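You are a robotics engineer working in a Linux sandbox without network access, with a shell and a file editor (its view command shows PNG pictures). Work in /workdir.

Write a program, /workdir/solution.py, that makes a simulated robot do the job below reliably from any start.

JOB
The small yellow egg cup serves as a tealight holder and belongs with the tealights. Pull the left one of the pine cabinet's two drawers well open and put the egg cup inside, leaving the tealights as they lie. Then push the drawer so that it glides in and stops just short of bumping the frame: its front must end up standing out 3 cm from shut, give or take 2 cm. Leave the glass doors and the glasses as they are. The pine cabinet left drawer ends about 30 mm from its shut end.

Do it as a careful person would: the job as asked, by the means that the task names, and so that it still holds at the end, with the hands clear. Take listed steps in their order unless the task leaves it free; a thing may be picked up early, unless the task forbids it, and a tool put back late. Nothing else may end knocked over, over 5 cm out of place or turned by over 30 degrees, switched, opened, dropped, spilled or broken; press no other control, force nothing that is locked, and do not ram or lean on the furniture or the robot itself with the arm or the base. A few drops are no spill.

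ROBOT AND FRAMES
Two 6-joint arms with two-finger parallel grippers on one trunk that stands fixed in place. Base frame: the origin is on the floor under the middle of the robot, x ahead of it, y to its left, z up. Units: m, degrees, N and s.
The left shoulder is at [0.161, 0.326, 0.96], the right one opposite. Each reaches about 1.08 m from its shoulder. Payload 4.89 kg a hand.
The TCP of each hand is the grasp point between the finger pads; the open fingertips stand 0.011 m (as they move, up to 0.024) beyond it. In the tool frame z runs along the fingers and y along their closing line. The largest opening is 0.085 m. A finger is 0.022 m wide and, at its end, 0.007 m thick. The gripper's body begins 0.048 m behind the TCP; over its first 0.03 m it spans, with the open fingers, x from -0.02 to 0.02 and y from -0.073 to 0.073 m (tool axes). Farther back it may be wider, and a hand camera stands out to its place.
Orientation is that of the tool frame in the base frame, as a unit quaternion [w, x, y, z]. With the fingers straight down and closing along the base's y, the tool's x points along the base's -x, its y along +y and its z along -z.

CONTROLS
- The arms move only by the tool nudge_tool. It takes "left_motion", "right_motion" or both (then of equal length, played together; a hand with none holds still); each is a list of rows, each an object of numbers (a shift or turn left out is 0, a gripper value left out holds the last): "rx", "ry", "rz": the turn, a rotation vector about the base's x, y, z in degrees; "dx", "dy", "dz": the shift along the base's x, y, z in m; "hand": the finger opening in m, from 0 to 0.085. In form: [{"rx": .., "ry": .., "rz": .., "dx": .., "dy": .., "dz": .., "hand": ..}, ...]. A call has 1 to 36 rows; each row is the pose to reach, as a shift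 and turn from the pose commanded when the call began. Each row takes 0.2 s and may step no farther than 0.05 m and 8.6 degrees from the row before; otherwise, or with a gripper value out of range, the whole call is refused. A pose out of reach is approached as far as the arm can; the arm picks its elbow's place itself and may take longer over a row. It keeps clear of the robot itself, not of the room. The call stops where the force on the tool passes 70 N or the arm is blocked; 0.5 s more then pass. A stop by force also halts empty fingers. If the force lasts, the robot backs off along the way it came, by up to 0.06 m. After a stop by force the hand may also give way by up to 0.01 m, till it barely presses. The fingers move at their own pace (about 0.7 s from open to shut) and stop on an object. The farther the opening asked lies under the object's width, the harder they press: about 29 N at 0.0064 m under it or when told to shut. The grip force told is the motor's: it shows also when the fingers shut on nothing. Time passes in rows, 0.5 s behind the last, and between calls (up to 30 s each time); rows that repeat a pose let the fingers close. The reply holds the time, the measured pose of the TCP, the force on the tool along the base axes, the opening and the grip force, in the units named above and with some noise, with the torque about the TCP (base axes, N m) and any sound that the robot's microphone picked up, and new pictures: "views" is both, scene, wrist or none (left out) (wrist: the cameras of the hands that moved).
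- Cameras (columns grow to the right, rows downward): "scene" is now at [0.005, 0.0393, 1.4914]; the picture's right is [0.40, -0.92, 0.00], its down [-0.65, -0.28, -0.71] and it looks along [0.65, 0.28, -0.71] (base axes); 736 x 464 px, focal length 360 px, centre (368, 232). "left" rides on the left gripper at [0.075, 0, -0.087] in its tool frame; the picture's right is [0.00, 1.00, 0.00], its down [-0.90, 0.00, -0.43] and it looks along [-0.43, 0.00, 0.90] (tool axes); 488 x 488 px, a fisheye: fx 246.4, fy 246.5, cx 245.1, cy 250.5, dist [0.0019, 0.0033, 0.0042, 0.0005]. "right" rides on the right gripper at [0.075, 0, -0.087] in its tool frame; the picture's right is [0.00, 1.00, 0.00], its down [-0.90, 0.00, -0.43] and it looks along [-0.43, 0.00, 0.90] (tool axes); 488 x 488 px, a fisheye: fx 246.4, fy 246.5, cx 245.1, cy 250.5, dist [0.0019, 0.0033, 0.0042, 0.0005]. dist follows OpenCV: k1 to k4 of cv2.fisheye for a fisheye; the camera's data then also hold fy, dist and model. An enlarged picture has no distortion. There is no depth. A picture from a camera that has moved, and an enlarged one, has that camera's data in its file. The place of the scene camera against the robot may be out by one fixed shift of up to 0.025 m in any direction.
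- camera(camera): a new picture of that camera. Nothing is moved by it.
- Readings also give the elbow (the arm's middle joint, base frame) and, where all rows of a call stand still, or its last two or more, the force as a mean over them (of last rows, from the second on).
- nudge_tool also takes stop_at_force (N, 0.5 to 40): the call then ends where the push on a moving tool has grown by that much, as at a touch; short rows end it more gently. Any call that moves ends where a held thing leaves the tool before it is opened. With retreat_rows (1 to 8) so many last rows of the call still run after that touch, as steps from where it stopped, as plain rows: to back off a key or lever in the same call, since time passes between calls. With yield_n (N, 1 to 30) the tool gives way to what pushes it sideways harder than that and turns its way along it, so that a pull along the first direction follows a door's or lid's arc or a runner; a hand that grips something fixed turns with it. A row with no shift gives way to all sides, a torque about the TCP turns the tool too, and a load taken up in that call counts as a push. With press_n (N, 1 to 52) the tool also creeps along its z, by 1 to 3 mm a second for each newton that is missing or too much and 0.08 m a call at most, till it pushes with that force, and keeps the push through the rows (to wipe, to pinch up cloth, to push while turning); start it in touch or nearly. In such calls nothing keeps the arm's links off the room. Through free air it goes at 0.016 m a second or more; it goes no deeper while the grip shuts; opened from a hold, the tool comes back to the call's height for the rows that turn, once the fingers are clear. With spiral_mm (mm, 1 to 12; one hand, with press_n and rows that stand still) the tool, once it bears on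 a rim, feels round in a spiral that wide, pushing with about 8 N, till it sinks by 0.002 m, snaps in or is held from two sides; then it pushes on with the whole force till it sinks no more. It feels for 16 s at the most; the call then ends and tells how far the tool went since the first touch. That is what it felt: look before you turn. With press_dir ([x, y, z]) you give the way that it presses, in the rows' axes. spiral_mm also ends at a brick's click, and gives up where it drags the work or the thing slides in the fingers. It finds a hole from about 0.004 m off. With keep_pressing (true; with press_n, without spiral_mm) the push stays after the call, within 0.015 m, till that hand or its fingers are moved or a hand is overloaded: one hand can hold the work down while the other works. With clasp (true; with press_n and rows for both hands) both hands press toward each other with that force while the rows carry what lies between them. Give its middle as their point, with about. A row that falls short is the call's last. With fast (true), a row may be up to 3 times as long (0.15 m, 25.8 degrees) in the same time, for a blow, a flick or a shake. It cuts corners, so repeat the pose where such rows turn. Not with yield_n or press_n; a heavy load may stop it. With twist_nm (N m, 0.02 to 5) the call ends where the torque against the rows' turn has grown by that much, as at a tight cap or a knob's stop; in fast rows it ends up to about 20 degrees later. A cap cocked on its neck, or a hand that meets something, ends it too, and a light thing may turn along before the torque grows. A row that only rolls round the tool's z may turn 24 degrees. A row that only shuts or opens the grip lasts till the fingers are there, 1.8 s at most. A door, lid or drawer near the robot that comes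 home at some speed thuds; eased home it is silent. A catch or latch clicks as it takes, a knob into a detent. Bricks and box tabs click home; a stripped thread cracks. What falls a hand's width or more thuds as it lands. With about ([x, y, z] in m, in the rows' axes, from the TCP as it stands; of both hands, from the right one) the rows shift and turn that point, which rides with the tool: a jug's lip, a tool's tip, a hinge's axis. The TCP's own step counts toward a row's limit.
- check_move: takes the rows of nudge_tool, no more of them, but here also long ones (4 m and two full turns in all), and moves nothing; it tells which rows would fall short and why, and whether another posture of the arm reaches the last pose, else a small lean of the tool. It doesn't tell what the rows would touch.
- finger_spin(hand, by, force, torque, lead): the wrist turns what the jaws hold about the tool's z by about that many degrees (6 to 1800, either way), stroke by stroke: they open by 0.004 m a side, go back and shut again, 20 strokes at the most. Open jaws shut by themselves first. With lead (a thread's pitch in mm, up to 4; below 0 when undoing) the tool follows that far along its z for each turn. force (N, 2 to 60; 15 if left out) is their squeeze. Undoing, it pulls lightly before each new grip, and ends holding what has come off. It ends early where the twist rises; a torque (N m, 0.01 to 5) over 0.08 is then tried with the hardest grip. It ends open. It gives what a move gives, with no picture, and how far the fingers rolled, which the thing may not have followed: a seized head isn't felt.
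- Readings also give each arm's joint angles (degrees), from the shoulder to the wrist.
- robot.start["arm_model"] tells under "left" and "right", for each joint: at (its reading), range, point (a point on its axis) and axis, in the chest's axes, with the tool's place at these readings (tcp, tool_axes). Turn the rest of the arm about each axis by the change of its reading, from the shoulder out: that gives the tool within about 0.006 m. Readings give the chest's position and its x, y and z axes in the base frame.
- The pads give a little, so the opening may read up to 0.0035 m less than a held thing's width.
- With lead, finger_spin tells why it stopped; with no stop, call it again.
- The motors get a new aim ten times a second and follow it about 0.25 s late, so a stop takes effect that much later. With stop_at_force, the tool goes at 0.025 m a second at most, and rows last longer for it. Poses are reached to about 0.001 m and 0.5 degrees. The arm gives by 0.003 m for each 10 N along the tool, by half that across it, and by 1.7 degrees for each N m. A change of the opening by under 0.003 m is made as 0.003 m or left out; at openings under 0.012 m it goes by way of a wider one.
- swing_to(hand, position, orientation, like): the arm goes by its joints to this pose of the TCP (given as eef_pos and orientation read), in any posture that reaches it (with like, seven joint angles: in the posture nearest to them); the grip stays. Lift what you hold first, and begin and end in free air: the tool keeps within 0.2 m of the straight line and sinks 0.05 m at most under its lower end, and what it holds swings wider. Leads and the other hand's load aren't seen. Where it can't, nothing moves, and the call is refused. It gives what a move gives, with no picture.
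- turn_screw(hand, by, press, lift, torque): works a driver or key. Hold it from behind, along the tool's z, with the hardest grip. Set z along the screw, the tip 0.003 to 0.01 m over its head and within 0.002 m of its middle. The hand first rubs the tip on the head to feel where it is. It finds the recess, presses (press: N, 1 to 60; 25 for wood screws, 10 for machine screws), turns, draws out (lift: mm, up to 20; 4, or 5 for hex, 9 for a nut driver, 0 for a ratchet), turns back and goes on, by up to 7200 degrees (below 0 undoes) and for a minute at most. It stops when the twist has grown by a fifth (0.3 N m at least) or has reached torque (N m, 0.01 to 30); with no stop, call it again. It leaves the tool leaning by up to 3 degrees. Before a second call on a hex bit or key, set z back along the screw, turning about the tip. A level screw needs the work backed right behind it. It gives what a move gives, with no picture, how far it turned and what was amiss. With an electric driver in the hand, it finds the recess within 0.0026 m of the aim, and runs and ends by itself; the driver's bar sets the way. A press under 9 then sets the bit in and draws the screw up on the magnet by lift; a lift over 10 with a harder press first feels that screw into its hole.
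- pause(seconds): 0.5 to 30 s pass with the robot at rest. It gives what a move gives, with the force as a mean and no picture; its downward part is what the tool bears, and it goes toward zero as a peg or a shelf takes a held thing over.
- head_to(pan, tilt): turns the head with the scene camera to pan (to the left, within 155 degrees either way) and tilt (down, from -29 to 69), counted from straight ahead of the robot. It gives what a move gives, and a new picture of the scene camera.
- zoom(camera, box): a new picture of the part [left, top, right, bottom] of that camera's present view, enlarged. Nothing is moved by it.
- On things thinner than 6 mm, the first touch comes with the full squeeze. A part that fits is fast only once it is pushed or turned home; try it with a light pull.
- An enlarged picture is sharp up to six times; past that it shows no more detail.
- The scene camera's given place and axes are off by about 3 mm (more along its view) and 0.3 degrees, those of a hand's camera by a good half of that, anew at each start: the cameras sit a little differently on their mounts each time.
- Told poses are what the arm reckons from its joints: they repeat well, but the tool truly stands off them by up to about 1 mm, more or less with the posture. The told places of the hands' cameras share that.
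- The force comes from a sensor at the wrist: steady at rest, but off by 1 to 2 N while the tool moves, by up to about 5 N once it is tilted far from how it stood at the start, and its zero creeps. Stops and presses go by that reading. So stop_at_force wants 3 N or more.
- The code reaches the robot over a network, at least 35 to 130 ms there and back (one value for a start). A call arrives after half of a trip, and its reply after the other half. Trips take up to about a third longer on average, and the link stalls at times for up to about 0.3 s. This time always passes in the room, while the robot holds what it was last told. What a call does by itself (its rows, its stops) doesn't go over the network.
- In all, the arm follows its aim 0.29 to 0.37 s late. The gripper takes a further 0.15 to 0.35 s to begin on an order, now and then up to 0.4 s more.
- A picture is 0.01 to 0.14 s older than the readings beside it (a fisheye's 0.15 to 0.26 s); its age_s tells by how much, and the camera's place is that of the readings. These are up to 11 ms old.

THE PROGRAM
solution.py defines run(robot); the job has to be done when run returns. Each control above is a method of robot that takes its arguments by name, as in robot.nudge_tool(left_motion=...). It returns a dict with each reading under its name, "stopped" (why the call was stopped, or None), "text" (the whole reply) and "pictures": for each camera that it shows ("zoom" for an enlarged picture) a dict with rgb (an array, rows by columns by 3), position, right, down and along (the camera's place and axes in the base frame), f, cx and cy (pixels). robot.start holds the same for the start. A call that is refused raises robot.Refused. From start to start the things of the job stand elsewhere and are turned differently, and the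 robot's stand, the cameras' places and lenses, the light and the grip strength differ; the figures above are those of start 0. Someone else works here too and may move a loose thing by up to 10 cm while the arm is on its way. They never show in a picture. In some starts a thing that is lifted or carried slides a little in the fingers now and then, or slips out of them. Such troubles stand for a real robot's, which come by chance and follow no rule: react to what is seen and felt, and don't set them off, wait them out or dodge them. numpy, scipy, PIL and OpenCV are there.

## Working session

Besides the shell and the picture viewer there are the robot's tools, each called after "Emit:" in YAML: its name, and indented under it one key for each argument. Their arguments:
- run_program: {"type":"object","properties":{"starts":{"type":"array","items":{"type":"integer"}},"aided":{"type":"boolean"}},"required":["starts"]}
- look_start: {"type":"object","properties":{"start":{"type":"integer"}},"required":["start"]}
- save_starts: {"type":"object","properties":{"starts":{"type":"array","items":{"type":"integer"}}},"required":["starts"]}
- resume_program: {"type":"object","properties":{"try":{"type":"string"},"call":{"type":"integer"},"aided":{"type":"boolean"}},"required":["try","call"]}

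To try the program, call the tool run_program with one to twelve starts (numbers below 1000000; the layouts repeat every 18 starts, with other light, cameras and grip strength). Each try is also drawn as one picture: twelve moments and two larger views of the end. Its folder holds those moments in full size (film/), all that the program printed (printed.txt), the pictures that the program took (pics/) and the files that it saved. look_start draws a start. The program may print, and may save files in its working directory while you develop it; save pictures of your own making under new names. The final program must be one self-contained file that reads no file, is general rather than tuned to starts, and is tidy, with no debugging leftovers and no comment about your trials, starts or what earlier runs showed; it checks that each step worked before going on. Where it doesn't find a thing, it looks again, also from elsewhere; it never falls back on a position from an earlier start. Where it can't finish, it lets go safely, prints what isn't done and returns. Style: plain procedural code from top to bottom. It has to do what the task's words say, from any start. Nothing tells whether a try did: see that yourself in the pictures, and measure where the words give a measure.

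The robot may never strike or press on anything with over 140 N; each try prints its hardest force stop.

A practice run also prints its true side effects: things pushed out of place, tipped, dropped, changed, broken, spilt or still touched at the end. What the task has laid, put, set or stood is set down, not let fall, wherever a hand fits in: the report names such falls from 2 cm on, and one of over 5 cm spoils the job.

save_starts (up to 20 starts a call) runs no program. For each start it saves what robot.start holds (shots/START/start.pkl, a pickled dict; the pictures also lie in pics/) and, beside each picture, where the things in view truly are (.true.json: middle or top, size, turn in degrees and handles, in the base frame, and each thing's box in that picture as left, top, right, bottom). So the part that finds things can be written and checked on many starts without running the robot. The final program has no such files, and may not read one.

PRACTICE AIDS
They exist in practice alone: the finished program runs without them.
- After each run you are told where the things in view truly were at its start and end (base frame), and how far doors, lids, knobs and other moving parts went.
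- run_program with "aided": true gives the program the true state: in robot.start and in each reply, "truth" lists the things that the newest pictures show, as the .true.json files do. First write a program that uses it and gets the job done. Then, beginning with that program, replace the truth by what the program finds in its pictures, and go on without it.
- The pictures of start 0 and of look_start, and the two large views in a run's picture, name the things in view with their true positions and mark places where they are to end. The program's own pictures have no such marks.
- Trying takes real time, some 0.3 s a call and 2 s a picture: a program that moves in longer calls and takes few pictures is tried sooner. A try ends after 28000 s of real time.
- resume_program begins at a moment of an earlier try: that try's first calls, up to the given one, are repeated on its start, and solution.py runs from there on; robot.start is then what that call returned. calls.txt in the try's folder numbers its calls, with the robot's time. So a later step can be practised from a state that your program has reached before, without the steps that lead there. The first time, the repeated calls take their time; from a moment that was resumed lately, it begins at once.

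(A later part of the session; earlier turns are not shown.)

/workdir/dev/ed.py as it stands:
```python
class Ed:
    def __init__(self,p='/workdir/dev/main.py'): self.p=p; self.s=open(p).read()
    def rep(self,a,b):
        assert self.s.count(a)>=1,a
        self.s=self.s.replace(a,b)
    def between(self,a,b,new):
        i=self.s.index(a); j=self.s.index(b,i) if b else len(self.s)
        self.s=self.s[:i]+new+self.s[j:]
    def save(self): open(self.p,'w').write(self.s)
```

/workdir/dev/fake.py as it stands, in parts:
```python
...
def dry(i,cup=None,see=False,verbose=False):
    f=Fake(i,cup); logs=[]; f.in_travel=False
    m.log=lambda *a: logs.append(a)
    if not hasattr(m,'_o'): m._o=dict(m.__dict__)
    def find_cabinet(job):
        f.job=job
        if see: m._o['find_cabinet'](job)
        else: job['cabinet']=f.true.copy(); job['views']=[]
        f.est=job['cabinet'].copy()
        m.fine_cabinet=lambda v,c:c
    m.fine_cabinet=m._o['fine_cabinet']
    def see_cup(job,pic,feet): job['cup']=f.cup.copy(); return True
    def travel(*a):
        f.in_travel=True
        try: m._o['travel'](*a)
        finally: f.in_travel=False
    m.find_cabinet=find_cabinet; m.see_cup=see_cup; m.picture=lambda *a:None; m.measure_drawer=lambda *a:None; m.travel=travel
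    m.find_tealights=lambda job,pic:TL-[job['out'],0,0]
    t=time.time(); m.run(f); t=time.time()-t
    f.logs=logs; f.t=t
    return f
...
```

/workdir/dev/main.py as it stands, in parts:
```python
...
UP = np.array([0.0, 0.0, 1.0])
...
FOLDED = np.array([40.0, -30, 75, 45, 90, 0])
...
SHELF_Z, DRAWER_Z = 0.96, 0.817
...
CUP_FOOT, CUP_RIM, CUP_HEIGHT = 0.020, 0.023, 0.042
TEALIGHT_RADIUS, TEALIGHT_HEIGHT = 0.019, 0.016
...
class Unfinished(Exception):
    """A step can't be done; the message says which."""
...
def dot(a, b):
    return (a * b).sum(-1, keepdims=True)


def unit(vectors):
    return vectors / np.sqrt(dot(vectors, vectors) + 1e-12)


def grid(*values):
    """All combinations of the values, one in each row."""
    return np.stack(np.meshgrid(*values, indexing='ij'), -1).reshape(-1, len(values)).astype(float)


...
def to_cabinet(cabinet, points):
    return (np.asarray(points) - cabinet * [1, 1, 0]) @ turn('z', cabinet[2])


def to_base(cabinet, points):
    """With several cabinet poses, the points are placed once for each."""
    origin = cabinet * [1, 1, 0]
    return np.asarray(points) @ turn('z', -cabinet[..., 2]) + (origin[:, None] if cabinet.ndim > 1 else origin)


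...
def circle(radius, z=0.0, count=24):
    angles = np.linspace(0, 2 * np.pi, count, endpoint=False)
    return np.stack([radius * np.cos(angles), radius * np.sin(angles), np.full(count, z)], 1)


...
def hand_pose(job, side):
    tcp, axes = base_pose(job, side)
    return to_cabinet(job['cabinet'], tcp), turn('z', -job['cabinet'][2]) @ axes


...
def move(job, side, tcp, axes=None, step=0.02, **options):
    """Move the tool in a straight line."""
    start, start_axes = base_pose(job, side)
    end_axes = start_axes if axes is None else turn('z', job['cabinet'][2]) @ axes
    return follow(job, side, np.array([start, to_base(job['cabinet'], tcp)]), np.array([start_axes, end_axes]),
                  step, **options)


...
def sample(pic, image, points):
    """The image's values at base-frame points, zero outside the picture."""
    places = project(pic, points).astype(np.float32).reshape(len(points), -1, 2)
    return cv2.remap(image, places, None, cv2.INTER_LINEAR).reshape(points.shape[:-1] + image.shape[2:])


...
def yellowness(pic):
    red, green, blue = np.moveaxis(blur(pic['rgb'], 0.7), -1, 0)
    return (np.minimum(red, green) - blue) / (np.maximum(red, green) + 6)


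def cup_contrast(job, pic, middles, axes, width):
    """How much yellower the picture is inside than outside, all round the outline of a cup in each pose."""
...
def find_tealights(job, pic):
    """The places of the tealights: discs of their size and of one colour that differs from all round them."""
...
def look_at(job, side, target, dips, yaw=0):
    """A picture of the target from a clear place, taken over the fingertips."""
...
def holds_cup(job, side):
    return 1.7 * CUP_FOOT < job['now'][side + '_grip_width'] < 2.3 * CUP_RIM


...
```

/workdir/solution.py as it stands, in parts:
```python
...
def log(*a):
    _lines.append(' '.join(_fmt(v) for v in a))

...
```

View /tmp/m.png

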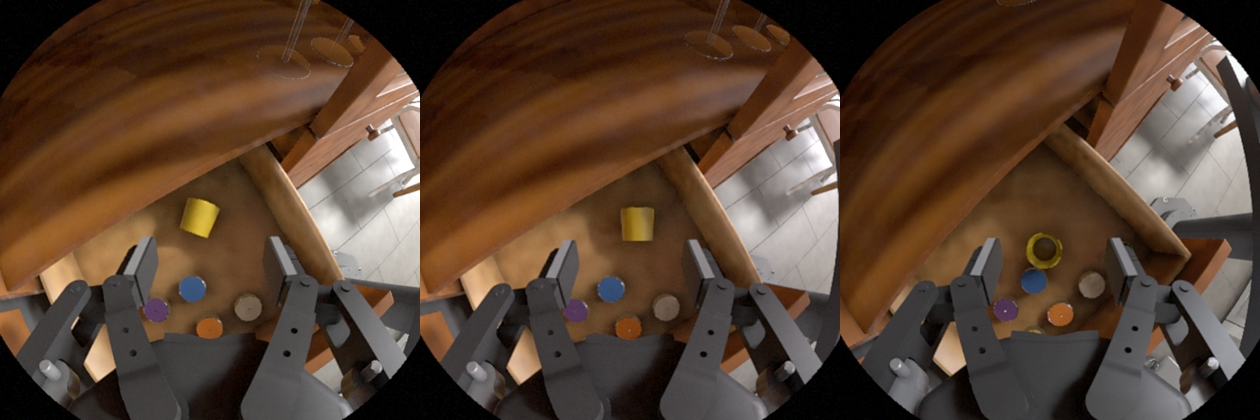

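```bash
cd /workdir/dev; cat > e5.py <<'EOF'
from ed import Ed
e=Ed()
e.between("def cup_contrast","def shelf_places",'''def cup_contrast(job, pic, feet, width):
    """How much yellower the picture is inside than outside, all round the outline of a cup at each place."""
    view = feet + CUP_HEIGHT / 2 * UP - to_cabinet(job['cabinet'], pic['position'])
    aside, ring = unit(np.cross(view, UP)), circle(1)
    outward = ring[:, :1] * aside[:, None] + ring[:, 1:2] * unit(np.cross(aside, view))[:, None]
    across = unit(outward * [1, 1, 0])
    rim, foot = CUP_RIM * across + CUP_HEIGHT * UP, CUP_FOOT * across
    outline = feet[:, None] + np.where(dot(rim - foot, outward) > 0, rim, foot)
    yellow = yellowness(pic)
    inner, outer = (sample(pic, yellow, to_base(job['cabinet'], outline + s * width * outward)) for s in (-1, 1))
    return inner - outer


def see_cup(job, pic, feet):
    """Seek the cup at and near the places feet and note where its foot is. False if it isn't seen."""
    contrast = np.percentile(cup_contrast(job, pic, feet, 0.004), 25, axis=-1)
    foot = feet[contrast.argmax()]
    log('cup', foot, float(contrast.max()))
    if contrast.max() < 0.08:
        return False
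    for width, step in ((0.003, 0.001), (0.0015, 0.0004)):
        feet = foot + step * grid(np.arange(-5, 6), np.arange(-5, 6), [0])
        foot = feet[np.clip(cup_contrast(job, pic, feet, width), 0, 0.2).mean(-1).argmax()]
    job['cup'] = foot
    return True


''')
e.rep("def find_tealights(job, pic):","def see_tealights(job, pic):")
e.rep('''    inner, outer = (sample(pic, colour, to_base(job['cabinet'], places[:, None] + circle(TEALIGHT_RADIUS + d, TEALIGHT_HEIGHT)))
                    for d in (-0.005, 0.005))
''','''    rings = (places[:, None] + circle(TEALIGHT_RADIUS + width, TEALIGHT_HEIGHT) for width in (-0.005, 0.005))
    inner, outer = (sample(pic, colour, to_base(job['cabinet'], ring)) for ring in rings)
''')
e.rep('''def find_cup(job''','''def find_tealights(job, side, views):
    for view in views:
        tealights = see_tealights(job, look_at(job, side, *view))
        if len(tealights):
            return tealights
    raise Unfinished('the tealights are not to be seen')


def find_cup(job''')
e.rep('''    drawer_view = ([0.11 - job['out'], -0.01, DRAWER_Z], [55, 60, 65])
''','''    drawer_views = [([0.11 - job['out'], -0.01, DRAWER_Z], [55, 60, 65], yaw) for yaw in (0, -30)]
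''')
e.rep("tealights = find_tealights(job, look_at(job, side, *drawer_view))","tealights = find_tealights(job, side, drawer_views)")
e.rep("[shelf_views[0], drawer_view, *shelf_views[1:]]","[shelf_views[0], *drawer_views, *shelf_views[1:]]")
e.rep("def look_at(job, side, target, dips, yaw=0):","def look_at(job, side, target, dips, yaw):")
e.rep('''            break
    job['cup'] = None
''','''            break
    else:
        if holds_cup(job, side):
            move(job, side, hand_pose(job, side)[0] * [1, 1, 0] + DRAWER_Z * UP, step=0.005, stop_at_force=4)
    job['cup'] = None
''')
e.rep('''"""Take the cup to its planned spot, or back again if the way is barred, then let go and draw away."""''',
      '''"""Set the cup on its planned spot; if the way is barred, back again or straight down. Then draw away."""''')
e.rep('''    ways = tcps[:, None] - np.append(job['out'] + 0.03, outs)[:, None] * [1, 0, 0]
''','''    ways = tcps[:, None] - np.append(job['out'] + 0.03, outs)[:, None] * [1, 0, 0]
    options = dict(out=np.append(job['out'], outs), working=True, other=FOLDED)
''')
e.rep("0.0, out=np.append(job['out'], outs), working=True, other=FOLDED)","0.0, **options)")
e.rep("np.arange(0.025, 0.32, 0.003)","np.arange(0.025, 0.34, 0.003)")
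e.save()
EOF
python3 e5.py; sed -i 's/m.find_tealights=lambda job,pic:/m.see_tealights=lambda job,pic:/' fake.py
cat > final.sh <<'EOF'
cd /workdir; grep -v -E '^\s*log\(' dev/main.py > solution.py
EOF
sh final.sh; cd ..; awk 'length>120{print FILENAME": "FNR": "length}' solution.py; python3 -m pyflakes solution.py 2>&1 | head; wc -l solution.py; grep -n "log(" solution.py; python3 - <<'EOF'
import ast,re
src=open('/workdir/solution.py').read(); t=ast.parse(src)
names=[n.name for n in t.body if isinstance(n,ast.FunctionDef)]+[x.id for n in t.body if isinstance(n,ast.Assign) for tg in n.targets for x in ast.walk(tg) if isinstance(x,ast.Name)]
print('unused:',[n for n in names if len(re.findall(r'\b'+n+r'\b',src))<2])
for f in t.body:
    if isinstance(f,ast.FunctionDef):
        st={x.id for x in ast.walk(f) if isinstance(x,ast.Name) and isinstance(x.ctx,ast.Store)}|{a.arg for a in f.args.args}
        ld={x.id for x in ast.walk(f) if isinstance(x,ast.Name) and isinstance(x.ctx,ast.Load)}
        if st-ld-{'_'}: print(f.name,st-ld)
EOF
grep -h "^tealight" runs/015_start86/log.txt runs/013_start32/log.txt | cut -c1-50; cd dev; python3 fake.py 9 14
```

```text
python3.13: No module named pyflakes
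811 solution.py
423:    dark = cv2.morphologyEx(np.log(blur(pic['rgb'][..., 0], 0.6) + 10), cv2.MORPH_BLACKHAT, np.ones((5, 5)))
461:    light = np.log(blur(pic['rgb'], 0.7) + 10)
515:    colour = np.log(blur(pic['rgb'], 0.8) + 8)
unused: []
tealight [0.128 0.002 0.817] 1.224
tealight [0.124 0.064 0.817] 0.8242
tealight [0.128 0.124 0.817] 0.4871
tealight [0.064 -0.112 0.817] 0.4136
tealight [0.064 0.072 0.817] 0.3744
tealight [0.066 0.012 0.817] 0.2967
tealight [0.064 -0.048 0.817] 0.272
tealight [0.128 -0.002 0.817] 1.244
tealight [0.126 0.06 0.817] 0.8222
tealight [0.128 0.122 0.817] 0.4857
tealight [0.064 -0.118 0.817] 0.4551
tealight [0.064 0.068 0.817] 0.4088
tealight [0.066 0.008 0.817] 0.3245
tealight [0.064 -0.052 0.817] 0.2622
9 err [-0.5  0.1  0.2] first 0.060->0.052 min 0.027 rows<15mm 0 fails [] ahead 0.16 push [('l', np.float64(0.02))] rows 315 t 8 out 0.030
14 err [ 0.5  1.  -0.1] first 0.055->0.052 min 0.018 rows<15mm 0 fails ['r0.03'] ahead 0.16 push [('r', np.float64(0.015))] rows 525 t 20 out 0.030
```

```bash
cd /workdir && cp dev/main.py dev/main_v5.py && md5sum solution.py
```

```text
14836760e99de4ce68089e550ceb8bf6  solution.py
```

Emit:
run_program:
  starts: [1008,1009,1010,1011,1012,1013,1014,1015,1016]

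```text
start 1008: the program ran to its end; ended at 174 s after 64 calls; force stops 0; side effects: none; picture: runs/019_start1008/film.png
truly, at the start (base frame, m): pine cabinet left drawer middle [0.608, 0.439, 0.851], slid to 0.0 (shut 0.0, open 0.215); egg cup middle [0.63, 0.408, 0.981], turned 66.0 degrees; tumbler middle [0.608, 0.042, 1.265], turned -97.0 degrees; tumbler middle [0.606, 0.131, 1.265], turned -87.0 degrees; tumbler middle [0.608, -0.047, 1.265], turned -85.0 degrees; pine cabinet left glass door middle [0.314, 0.627, 1.476], turned to 90.0 degrees (shut 0.0, open 92.0); tumbler middle [0.608, 0.22, 1.265], turned -105.0 degrees; tumbler middle [0.606, 0.483, 1.265], turned -94.0 degrees; tumbler middle [0.609, 0.396, 1.265], turned -70.0 degrees; tumbler middle [0.606, 0.572, 1.265], turned -105.0 degrees; tumbler middle [0.609, 0.308, 1.265], turned -88.0 degrees; pine cabinet right glass door middle [0.519, 0.04, 1.476], turned to 0.0 degrees (shut 0.0, open 92.0); wine glass middle [0.723, 0.067, 1.055], turned -88.0 degrees; wine glass middle [0.722, -0.031, 1.055], turned -84.0 degrees; wine glass middle [0.722, 0.166, 1.055], turned -86.0 degrees; pine cabinet right drawer middle [0.608, 0.04, 0.851], slid to 0.0 (shut 0.0, open 0.215)
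truly, at the end (base frame, m): pine cabinet left drawer middle [0.579, 0.439, 0.851], slid to 0.0285 (shut 0.0, open 0.215); egg cup middle [0.653, 0.37, 0.838], turned 39.0 degrees; pine cabinet left drawer inside top [0.644, 0.438, 0.817], turned -90.0 degrees; tealight middle [0.548, 0.322, 0.825], turned -74.0 degrees; tealight middle [0.548, 0.384, 0.825], turned -104.0 degrees; tealight middle [0.549, 0.447, 0.825], turned -102.0 degrees; tealight middle [0.612, 0.438, 0.825], turned -76.0 degrees; tealight middle [0.61, 0.5, 0.825], turned -89.0 degrees; pine cabinet right drawer middle [0.608, 0.04, 0.851], slid to 0.0 (shut 0.0, open 0.215); tealight middle [0.613, 0.563, 0.825], turned -84.0 degrees; tumbler middle [0.609, 0.308, 1.265], turned -88.0 degrees; wine glass middle [0.722, 0.166, 1.055], turned -86.0 degrees; tumbler middle [0.608, 0.22, 1.265], turned -105.0 degrees; tumbler middle [0.609, 0.396, 1.265], turned -70.0 degrees
truly, parts that move: pine cabinet left drawer slides from 0 (shut) to 215 (open) mm: 0 at the start, 0 to 203.2 on the way, 28.5 at the end; pine cabinet left glass door turns from 0 (shut) to 92 (open) degrees: 90 at the start, 90 to 90 on the way, 90 at the end; pine cabinet right glass door turns from 0 (shut) to 92 (open) degrees: 0 at the start, 0 to 0 on the way, 0 at the end; pine cabinet right drawer slides from 0 (shut) to 215 (open) mm: 0 at the start, 0 to 0 on the way, 0 at the end; pine cabinet left lower door turns from 0 (shut) to 92 (open) degrees: 0 at the start, 0 to 0 on the way, 0 at the end

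start 1009: the program ran to its end; ended at 111 s after 49 calls; force stops 0; side effects: none; picture: runs/019_start1009/film.png
truly, at the start (base frame, m): pine cabinet left drawer middle [0.811, -0.119, 0.851], slid to 0.0 (shut 0.0, open 0.215); egg cup middle [0.824, -0.141, 0.981], turned -7.0 degrees; tumbler middle [0.531, -0.4, 1.265], turned -142.0 degrees; tumbler middle [0.592, -0.335, 1.265], turned -132.0 degrees; tumbler middle [0.467, -0.463, 1.265], turned -130.0 degrees; pine cabinet right glass door middle [0.466, -0.339, 1.476], turned to 0.0 degrees (shut 0.0, open 92.0); pine cabinet left glass door middle [0.737, 0.222, 1.476], turned to 90.0 degrees (shut 0.0, open 92.0); tumbler middle [0.719, -0.212, 1.265], turned -133.0 degrees; wine glass middle [0.588, -0.423, 1.055], turned -133.0 degrees; tumbler middle [0.841, -0.087, 1.265], turned -139.0 degrees; wine glass middle [0.658, -0.352, 1.055], turned -131.0 degrees; tumbler middle [0.781, -0.15, 1.265], turned -115.0 degrees; wine glass middle [0.518, -0.491, 1.055], turned -129.0 degrees; coffee cup middle [0.541, -0.386, 1.523], turned -136.0 degrees; tumbler middle [0.904, -0.024, 1.265], turned -150.0 degrees
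truly, at the end (base frame, m): pine cabinet left drawer middle [0.792, -0.1, 0.851], slid to 0.0269 (shut 0.0, open 0.215); egg cup middle [0.795, -0.201, 0.838], turned -37.0 degrees; pine cabinet left drawer inside top [0.837, -0.146, 0.817], turned -135.0 degrees; tealight middle [0.814, -0.125, 0.825], turned -121.0 degrees; tealight middle [0.856, -0.079, 0.825], turned -134.0 degrees; tealight middle [0.903, -0.036, 0.825], turned -129.0 degrees; pine cabinet right glass door middle [0.466, -0.339, 1.476], turned to 0.0 degrees (shut 0.0, open 92.0); wine glass middle [0.658, -0.352, 1.055], turned -131.0 degrees; pine cabinet right drawer middle [0.529, -0.402, 0.851], slid to 0.0 (shut 0.0, open 0.215); tumbler middle [0.781, -0.15, 1.265], turned -115.0 degrees; tumbler middle [0.719, -0.212, 1.265], turned -133.0 degrees
truly, parts that move: pine cabinet left drawer slides from 0 (shut) to 215 (open) mm: 0 at the start, 0 to 203.9 on the way, 26.9 at the end; pine cabinet right glass door turns from 0 (shut) to 92 (open) degrees: 0 at the start, 0 to 0 on the way, 0 at the end; pine cabinet left glass door turns from 0 (shut) to 92 (open) degrees: 90 at the start, 90 to 90 on the way, 90 at the end; pine cabinet right drawer slides from 0 (shut) to 215 (open) mm: 0 at the start, 0 to 0 on the way, 0 at the end; pine cabinet left lower door turns from 0 (shut) to 92 (open) degrees: 0 at the start, 0 to 0 on the way, 0 at the end

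start 1010: the program ran to its end; ended at 114 s after 51 calls; force stops 0; side effects: none; picture: runs/019_start1010/film.png
truly, at the start (base frame, m): pine cabinet left drawer middle [0.811, -0.119, 0.851], slid to 0.0 (shut 0.0, open 0.215); egg cup middle [0.844, -0.218, 0.981], turned -43.0 degrees; tumbler middle [0.592, -0.335, 1.265], turned -132.0 degrees; tumbler middle [0.531, -0.4, 1.265], turned -142.0 degrees; wine glass middle [0.528, -0.362, 1.055], turned -133.0 degrees; pine cabinet right glass door middle [0.466, -0.339, 1.476], turned to 0.0 degrees (shut 0.0, open 92.0); wine glass middle [0.597, -0.291, 1.055], turned -131.0 degrees; tumbler middle [0.467, -0.463, 1.265], turned -130.0 degrees; wine glass middle [0.457, -0.431, 1.055], turned -129.0 degrees; tumbler middle [0.719, -0.212, 1.265], turned -133.0 degrees; pine cabinet left glass door middle [0.737, 0.222, 1.476], turned to 90.0 degrees (shut 0.0, open 92.0); tumbler middle [0.781, -0.15, 1.265], turned -115.0 degrees; tumbler middle [0.841, -0.087, 1.265], turned -139.0 degrees
truly, at the end (base frame, m): pine cabinet left drawer middle [0.791, -0.098, 0.851], slid to 0.029 (shut 0.0, open 0.215); egg cup middle [0.795, -0.199, 0.838], turned -55.0 degrees; pine cabinet left drawer inside top [0.836, -0.145, 0.817], turned -135.0 degrees; tealight middle [0.813, -0.123, 0.825], turned -121.0 degrees; tealight middle [0.855, -0.077, 0.825], turned -134.0 degrees; wine glass middle [0.597, -0.291, 1.055], turned -131.0 degrees; tealight middle [0.902, -0.035, 0.825], turned -129.0 degrees; pine cabinet right glass door middle [0.466, -0.339, 1.476], turned to 0.0 degrees (shut 0.0, open 92.0); wine glass middle [0.528, -0.362, 1.055], turned -133.0 degrees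; pine cabinet right drawer middle [0.529, -0.402, 0.851], slid to 0.0 (shut 0.0, open 0.215); tumbler middle [0.781, -0.15, 1.265], turned -115.0 degrees; tumbler middle [0.719, -0.212, 1.265], turned -133.0 degrees
truly, parts that move: pine cabinet left drawer slides from 0 (shut) to 215 (open) mm: 0 at the start, 0 to 203.6 on the way, 29 at the end; pine cabinet right glass door turns from 0 (shut) to 92 (open) degrees: 0 at the start, 0 to 0 on the way, 0 at the end; pine cabinet left glass door turns from 0 (shut) to 92 (open) degrees: 90 at the start, 90 to 90 on the way, 90 at the end; pine cabinet right drawer slides from 0 (shut) to 215 (open) mm: 0 at the start, 0 to 0 on the way, 0 at the end; pine cabinet left lower door turns from 0 (shut) to 92 (open) degrees: 0 at the start, 0 to 0 on the way, 0 at the end

start 1011: the program ran to its end; ended at 151 s after 56 calls; force stops 0; side effects: none; picture: runs/019_start1011/film.png
truly, at the start (base frame, m): pine cabinet left drawer middle [0.846, -0.154, 0.851], slid to 0.0 (shut 0.0, open 0.215); egg cup middle [0.867, -0.161, 0.981], turned 79.0 degrees; tumbler middle [0.627, -0.371, 1.265], turned -132.0 degrees; tumbler middle [0.566, -0.435, 1.265], turned -142.0 degrees; pine cabinet right glass door middle [0.501, -0.374, 1.476], turned to 0.0 degrees (shut 0.0, open 92.0); wine glass middle [0.555, -0.389, 1.055], turned -133.0 degrees; wine glass middle [0.625, -0.319, 1.055], turned -131.0 degrees; tumbler middle [0.503, -0.498, 1.265], turned -130.0 degrees; wine glass middle [0.485, -0.458, 1.055], turned -129.0 degrees; tumbler middle [0.755, -0.247, 1.265], turned -133.0 degrees; tumbler middle [0.817, -0.185, 1.265], turned -115.0 degrees; pine cabinet left glass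 door middle [0.772, 0.186, 1.476], turned to 90.0 degrees (shut 0.0, open 92.0)
truly, at the end (base frame, m): pine cabinet left drawer middle [0.824, -0.132, 0.851], slid to 0.0311 (shut 0.0, open 0.215); egg cup middle [0.826, -0.23, 0.838], turned 44.0 degrees; pine cabinet left drawer inside top [0.87, -0.178, 0.817], turned -135.0 degrees; wine glass middle [0.625, -0.319, 1.055], turned -131.0 degrees; wine glass middle [0.555, -0.389, 1.055], turned -133.0 degrees; pine cabinet right drawer middle [0.564, -0.437, 0.851], slid to 0.0 (shut 0.0, open 0.215); tumbler middle [0.817, -0.185, 1.265], turned -115.0 degrees; pine cabinet right glass door middle [0.501, -0.374, 1.476], turned to 0.0 degrees (shut 0.0, open 92.0); tumbler middle [0.755, -0.247, 1.265], turned -133.0 degrees
truly, parts that move: pine cabinet left drawer slides from 0 (shut) to 215 (open) mm: 0 at the start, 0 to 203.6 on the way, 31.1 at the end; pine cabinet right glass door turns from 0 (shut) to 92 (open) degrees: 0 at the start, 0 to 0 on the way, 0 at the end; pine cabinet left glass door turns from 0 (shut) to 92 (open) degrees: 90 at the start, 90 to 90 on the way, 90 at the end; pine cabinet right drawer slides from 0 (shut) to 215 (open) mm: 0 at the start, 0 to 0 on the way, 0 at the end; pine cabinet left lower door turns from 0 (shut) to 92 (open) degrees: 0 at the start, 0 to 0 on the way, 0 at the end

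start 1012: the program ran to its end; ended at 90 s after 37 calls; force stops 0; side effects: none; picture: runs/019_start1012/film.png
truly, at the start (base frame, m): pine cabinet left drawer middle [0.882, -0.119, 0.851], slid to 0.0 (shut 0.0, open 0.215); egg cup middle [0.857, -0.097, 0.981], turned 147.0 degrees; pine cabinet left drawer inside top [0.927, -0.165, 0.817], turned -135.0 degrees; tumbler middle [0.601, -0.4, 1.265], turned -142.0 degrees; tumbler middle [0.538, -0.463, 1.265], turned -130.0 degrees; tumbler middle [0.663, -0.335, 1.265], turned -132.0 degrees; pine cabinet right glass door middle [0.536, -0.338, 1.476], turned to 0.0 degrees (shut 0.0, open 92.0); tumbler middle [0.727, -0.274, 1.265], turned -150.0 degrees; wine glass middle [0.581, -0.425, 1.055], turned -129.0 degrees; wine glass middle [0.651, -0.357, 1.055], turned -133.0 degrees; wine glass middle [0.721, -0.286, 1.055], turned -131.0 degrees; tumbler middle [0.79, -0.212, 1.265], turned -133.0 degrees; coffee cup middle [0.723, -0.279, 1.523], turned -136.0 degrees; tumbler middle [0.852, -0.15, 1.265], turned -115.0 degrees
truly, at the end (base frame, m): pine cabinet left drawer middle [0.86, -0.097, 0.851], slid to 0.0312 (shut 0.0, open 0.215); egg cup middle [0.862, -0.198, 0.838], turned 128.0 degrees; pine cabinet left drawer inside top [0.905, -0.143, 0.817], turned -135.0 degrees; wine glass middle [0.721, -0.286, 1.055], turned -131.0 degrees; wine glass middle [0.651, -0.357, 1.055], turned -133.0 degrees; pine cabinet right drawer middle [0.599, -0.402, 0.851], slid to 0.0 (shut 0.0, open 0.215); tumbler middle [0.852, -0.15, 1.265], turned -115.0 degrees; tumbler middle [0.79, -0.212, 1.265], turned -133.0 degrees
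truly, parts that move: pine cabinet left drawer slides from 0 (shut) to 215 (open) mm: 0 at the start, 0 to 203.3 on the way, 31.2 at the end; pine cabinet right glass door turns from 0 (shut) to 92 (open) degrees: 0 at the start, 0 to 0 on the way, 0 at the end; pine cabinet right drawer slides from 0 (shut) to 215 (open) mm: 0 at the start, 0 to 0 on the way, 0 at the end; pine cabinet left lower door turns from 0 (shut) to 92 (open) degrees: 0 at the start, 0 to 0 on the way, 0 at the end

start 1013: the program ran to its end; ended at 90 s after 39 calls; force stops 0; side effects: none; picture: runs/019_start1013/film.png
truly, at the start (base frame, m): pine cabinet left drawer middle [0.846, -0.154, 0.851], slid to 0.0 (shut 0.0, open 0.215); egg cup middle [0.815, -0.172, 0.981], turned -40.0 degrees; tumbler middle [0.627, -0.371, 1.265], turned -132.0 degrees; tumbler middle [0.566, -0.435, 1.265], turned -142.0 degrees; tumbler middle [0.502, -0.498, 1.265], turned -130.0 degrees; wine glass middle [0.677, -0.372, 1.055], turned -131.0 degrees; wine glass middle [0.608, -0.443, 1.055], turned -133.0 degrees; tumbler middle [0.754, -0.248, 1.265], turned -133.0 degrees; pine cabinet right glass door middle [0.501, -0.374, 1.476], turned to 0.0 degrees (shut 0.0, open 92.0); wine glass middle [0.538, -0.511, 1.055], turned -129.0 degrees; tumbler middle [0.817, -0.186, 1.265], turned -115.0 degrees; pine cabinet right drawer middle [0.564, -0.437, 0.851], slid to 0.0 (shut 0.0, open 0.215)
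truly, at the end (base frame, m): pine cabinet left drawer middle [0.823, -0.131, 0.851], slid to 0.0328 (shut 0.0, open 0.215); egg cup middle [0.822, -0.231, 0.838], turned -37.0 degrees; pine cabinet left drawer inside top [0.868, -0.178, 0.817], turned -135.0 degrees; tealight middle [0.845, -0.156, 0.825], turned -121.0 degrees; tealight middle [0.934, -0.068, 0.825], turned -129.0 degrees; wine glass middle [0.677, -0.372, 1.055], turned -131.0 degrees; pine cabinet right drawer middle [0.564, -0.437, 0.851], slid to 0.0 (shut 0.0, open 0.215); tumbler middle [0.817, -0.186, 1.265], turned -115.0 degrees; pine cabinet right glass door middle [0.501, -0.374, 1.476], turned to 0.0 degrees (shut 0.0, open 92.0); tumbler middle [0.754, -0.248, 1.265], turned -133.0 degrees
truly, parts that move: pine cabinet left drawer slides from 0 (shut) to 215 (open) mm: 0 at the start, 0 to 204.2 on the way, 32.8 at the end; pine cabinet right glass door turns from 0 (shut) to 92 (open) degrees: 0 at the start, 0 to 0 on the way, 0 at the end; pine cabinet right drawer slides from 0 (shut) to 215 (open) mm: 0 at the start, 0 to 0 on the way, 0 at the end; pine cabinet left lower door turns from 0 (shut) to 92 (open) degrees: 0 at the start, 0 to 0 on the way, 0 at the end

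start 1014: the program ran to its end; ended at 89 s after 37 calls; force stops 0; side effects: none; picture: runs/019_start1014/film.png
truly, at the start (base frame, m): pine cabinet left drawer middle [0.811, -0.048, 0.851], slid to 0.0 (shut 0.0, open 0.215); egg cup middle [0.8, -0.02, 0.981], turned 95.0 degrees; pine cabinet right glass door middle [0.466, -0.268, 1.476], turned to 0.0 degrees (shut 0.0, open 92.0); tumbler middle [0.531, -0.329, 1.265], turned -142.0 degrees; tumbler middle [0.467, -0.392, 1.265], turned -130.0 degrees; tumbler middle [0.592, -0.264, 1.265], turned -132.0 degrees; tumbler middle [0.656, -0.204, 1.265], turned -150.0 degrees; wine glass middle [0.517, -0.348, 1.055], turned -129.0 degrees; wine glass middle [0.588, -0.279, 1.055], turned -133.0 degrees; tumbler middle [0.719, -0.141, 1.265], turned -133.0 degrees; wine glass middle [0.656, -0.209, 1.055], turned -131.0 degrees; pine cabinet left glass door middle [0.736, 0.293, 1.476], turned to 90.0 degrees (shut 0.0, open 92.0); tumbler middle [0.782, -0.079, 1.265], turned -115.0 degrees
truly, at the end (base frame, m): pine cabinet left drawer middle [0.792, -0.028, 0.851], slid to 0.0276 (shut 0.0, open 0.215); egg cup middle [0.794, -0.132, 0.838], turned 60.0 degrees; pine cabinet left drawer inside top [0.837, -0.075, 0.817], turned -135.0 degrees; tealight middle [0.814, -0.053, 0.825], turned -121.0 degrees; tealight middle [0.856, -0.007, 0.825], turned -134.0 degrees; wine glass middle [0.656, -0.209, 1.055], turned -131.0 degrees; tealight middle [0.903, 0.035, 0.825], turned -129.0 degrees; pine cabinet right glass door middle [0.466, -0.268, 1.476], turned to 0.0 degrees (shut 0.0, open 92.0); wine glass middle [0.588, -0.279, 1.055], turned -133.0 degrees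; pine cabinet right drawer middle [0.529, -0.331, 0.851], slid to 0.0 (shut 0.0, open 0.215); tumbler middle [0.467, -0.392, 1.265], turned -130.0 degrees; tumbler middle [0.782, -0.079, 1.265], turned -115.0 degrees; tumbler middle [0.719, -0.141, 1.265], turned -133.0 degrees
truly, parts that move: pine cabinet left drawer slides from 0 (shut) to 215 (open) mm: 0 at the start, 0 to 203.6 on the way, 27.6 at the end; pine cabinet right glass door turns from 0 (shut) to 92 (open) degrees: 0 at the start, 0 to 0 on the way, 0 at the end; pine cabinet left glass door turns from 0 (shut) to 92 (open) degrees: 90 at the start, 90 to 90 on the way, 90 at the end; pine cabinet right drawer slides from 0 (shut) to 215 (open) mm: 0 at the start, 0 to 0 on the way, 0 at the end; pine cabinet left lower door turns from 0 (shut) to 92 (open) degrees: 0 at the start, 0 to 0 on the way, 0 at the end

start 1015: the program ran to its end; ended at 86 s after 36 calls; force stops 0; side effects: none; picture: runs/019_start1015/film.png
truly, at the start (base frame, m): pine cabinet left drawer middle [0.882, -0.119, 0.851], slid to 0.0 (shut 0.0, open 0.215); egg cup middle [0.883, -0.083, 0.981], turned 76.0 degrees; pine cabinet right glass door middle [0.536, -0.339, 1.476], turned to 0.0 degrees (shut 0.0, open 92.0); tumbler middle [0.601, -0.4, 1.265], turned -142.0 degrees; tumbler middle [0.663, -0.335, 1.265], turned -132.0 degrees; tumbler middle [0.538, -0.463, 1.265], turned -130.0 degrees; tumbler middle [0.79, -0.212, 1.265], turned -133.0 degrees
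truly, at the end (base frame, m): pine cabinet left drawer middle [0.861, -0.098, 0.851], slid to 0.0299 (shut 0.0, open 0.215); egg cup middle [0.861, -0.201, 0.838], turned 36.0 degrees; pine cabinet left drawer inside top [0.906, -0.144, 0.817], turned -135.0 degrees; tealight middle [0.883, -0.123, 0.825], turned -121.0 degrees; tealight middle [0.972, -0.034, 0.825], turned -129.0 degrees; wine glass middle [0.721, -0.344, 1.055], turned -131.0 degrees; pine cabinet right drawer middle [0.599, -0.402, 0.851], slid to 0.0 (shut 0.0, open 0.215); tumbler middle [0.852, -0.15, 1.265], turned -115.0 degrees; tumbler middle [0.79, -0.212, 1.265], turned -133.0 degrees
truly, parts that move: pine cabinet left drawer slides from 0 (shut) to 215 (open) mm: 0 at the start, 0 to 203.8 on the way, 29.9 at the end; pine cabinet right glass door turns from 0 (shut) to 92 (open) degrees: 0 at the start, 0 to 0 on the way, 0 at the end; pine cabinet right drawer slides from 0 (shut) to 215 (open) mm: 0 at the start, 0 to 0 on the way, 0 at the end; pine cabinet left lower door turns from 0 (shut) to 92 (open) degrees: 0 at the start, 0 to 0 on the way, 0 at the end

start 1016: the program ran to its end; ended at 135 s after 48 calls; force stops 0; side effects: none; picture: runs/019_start1016/film.png
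truly, at the start (base frame, m): pine cabinet left drawer middle [0.658, 0.489, 0.851], slid to 0.0 (shut 0.0, open 0.215); egg cup middle [0.632, 0.46, 0.981], turned -21.0 degrees; pine cabinet left drawer inside top [0.722, 0.488, 0.817], turned -90.0 degrees; tumbler middle [0.659, 0.446, 1.265], turned -70.0 degrees; tumbler middle [0.659, 0.358, 1.265], turned -88.0 degrees; tumbler middle [0.656, 0.533, 1.265], turned -94.0 degrees; tumbler middle [0.658, 0.003, 1.265], turned -85.0 degrees; tumbler middle [0.658, 0.092, 1.265], turned -97.0 degrees; pine cabinet right glass door middle [0.569, 0.09, 1.476], turned to 0.0 degrees (shut 0.0, open 92.0); tumbler middle [0.658, 0.27, 1.265], turned -105.0 degrees; tumbler middle [0.656, 0.622, 1.265], turned -105.0 degrees; tumbler middle [0.656, 0.181, 1.265], turned -87.0 degrees; pine cabinet left glass door middle [0.364, 0.677, 1.476], turned to 90.0 degrees (shut 0.0, open 92.0); wine glass middle [0.78, 0.019, 1.055], turned -84.0 degrees; wine glass middle [0.781, 0.117, 1.055], turned -88.0 degrees
truly, at the end (base frame, m): pine cabinet left drawer middle [0.625, 0.489, 0.851], slid to 0.0322 (shut 0.0, open 0.215); egg cup middle [0.696, 0.42, 0.838], turned -37.0 degrees; pine cabinet left drawer inside top [0.69, 0.488, 0.817], turned -90.0 degrees; tumbler middle [0.656, 0.533, 1.265], turned -94.0 degrees; tumbler middle [0.656, 0.622, 1.265], turned -105.0 degrees; tumbler middle [0.659, 0.446, 1.265], turned -70.0 degrees
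truly, parts that move: pine cabinet left drawer slides from 0 (shut) to 215 (open) mm: 0 at the start, 0 to 203.8 on the way, 32.2 at the end; pine cabinet right glass door turns from 0 (shut) to 92 (open) degrees: 0 at the start, 0 to 0 on the way, 0 at the end; pine cabinet left glass door turns from 0 (shut) to 92 (open) degrees: 90 at the start, 90 to 90 on the way, 90 at the end; pine cabinet right drawer slides from 0 (shut) to 215 (open) mm: 0 at the start, 0 to 0 on the way, 0 at the end; pine cabinet left lower door turns from 0 (shut) to 92 (open) degrees: 0 at the start, 0 to 0 on the way, 0 at the end
```

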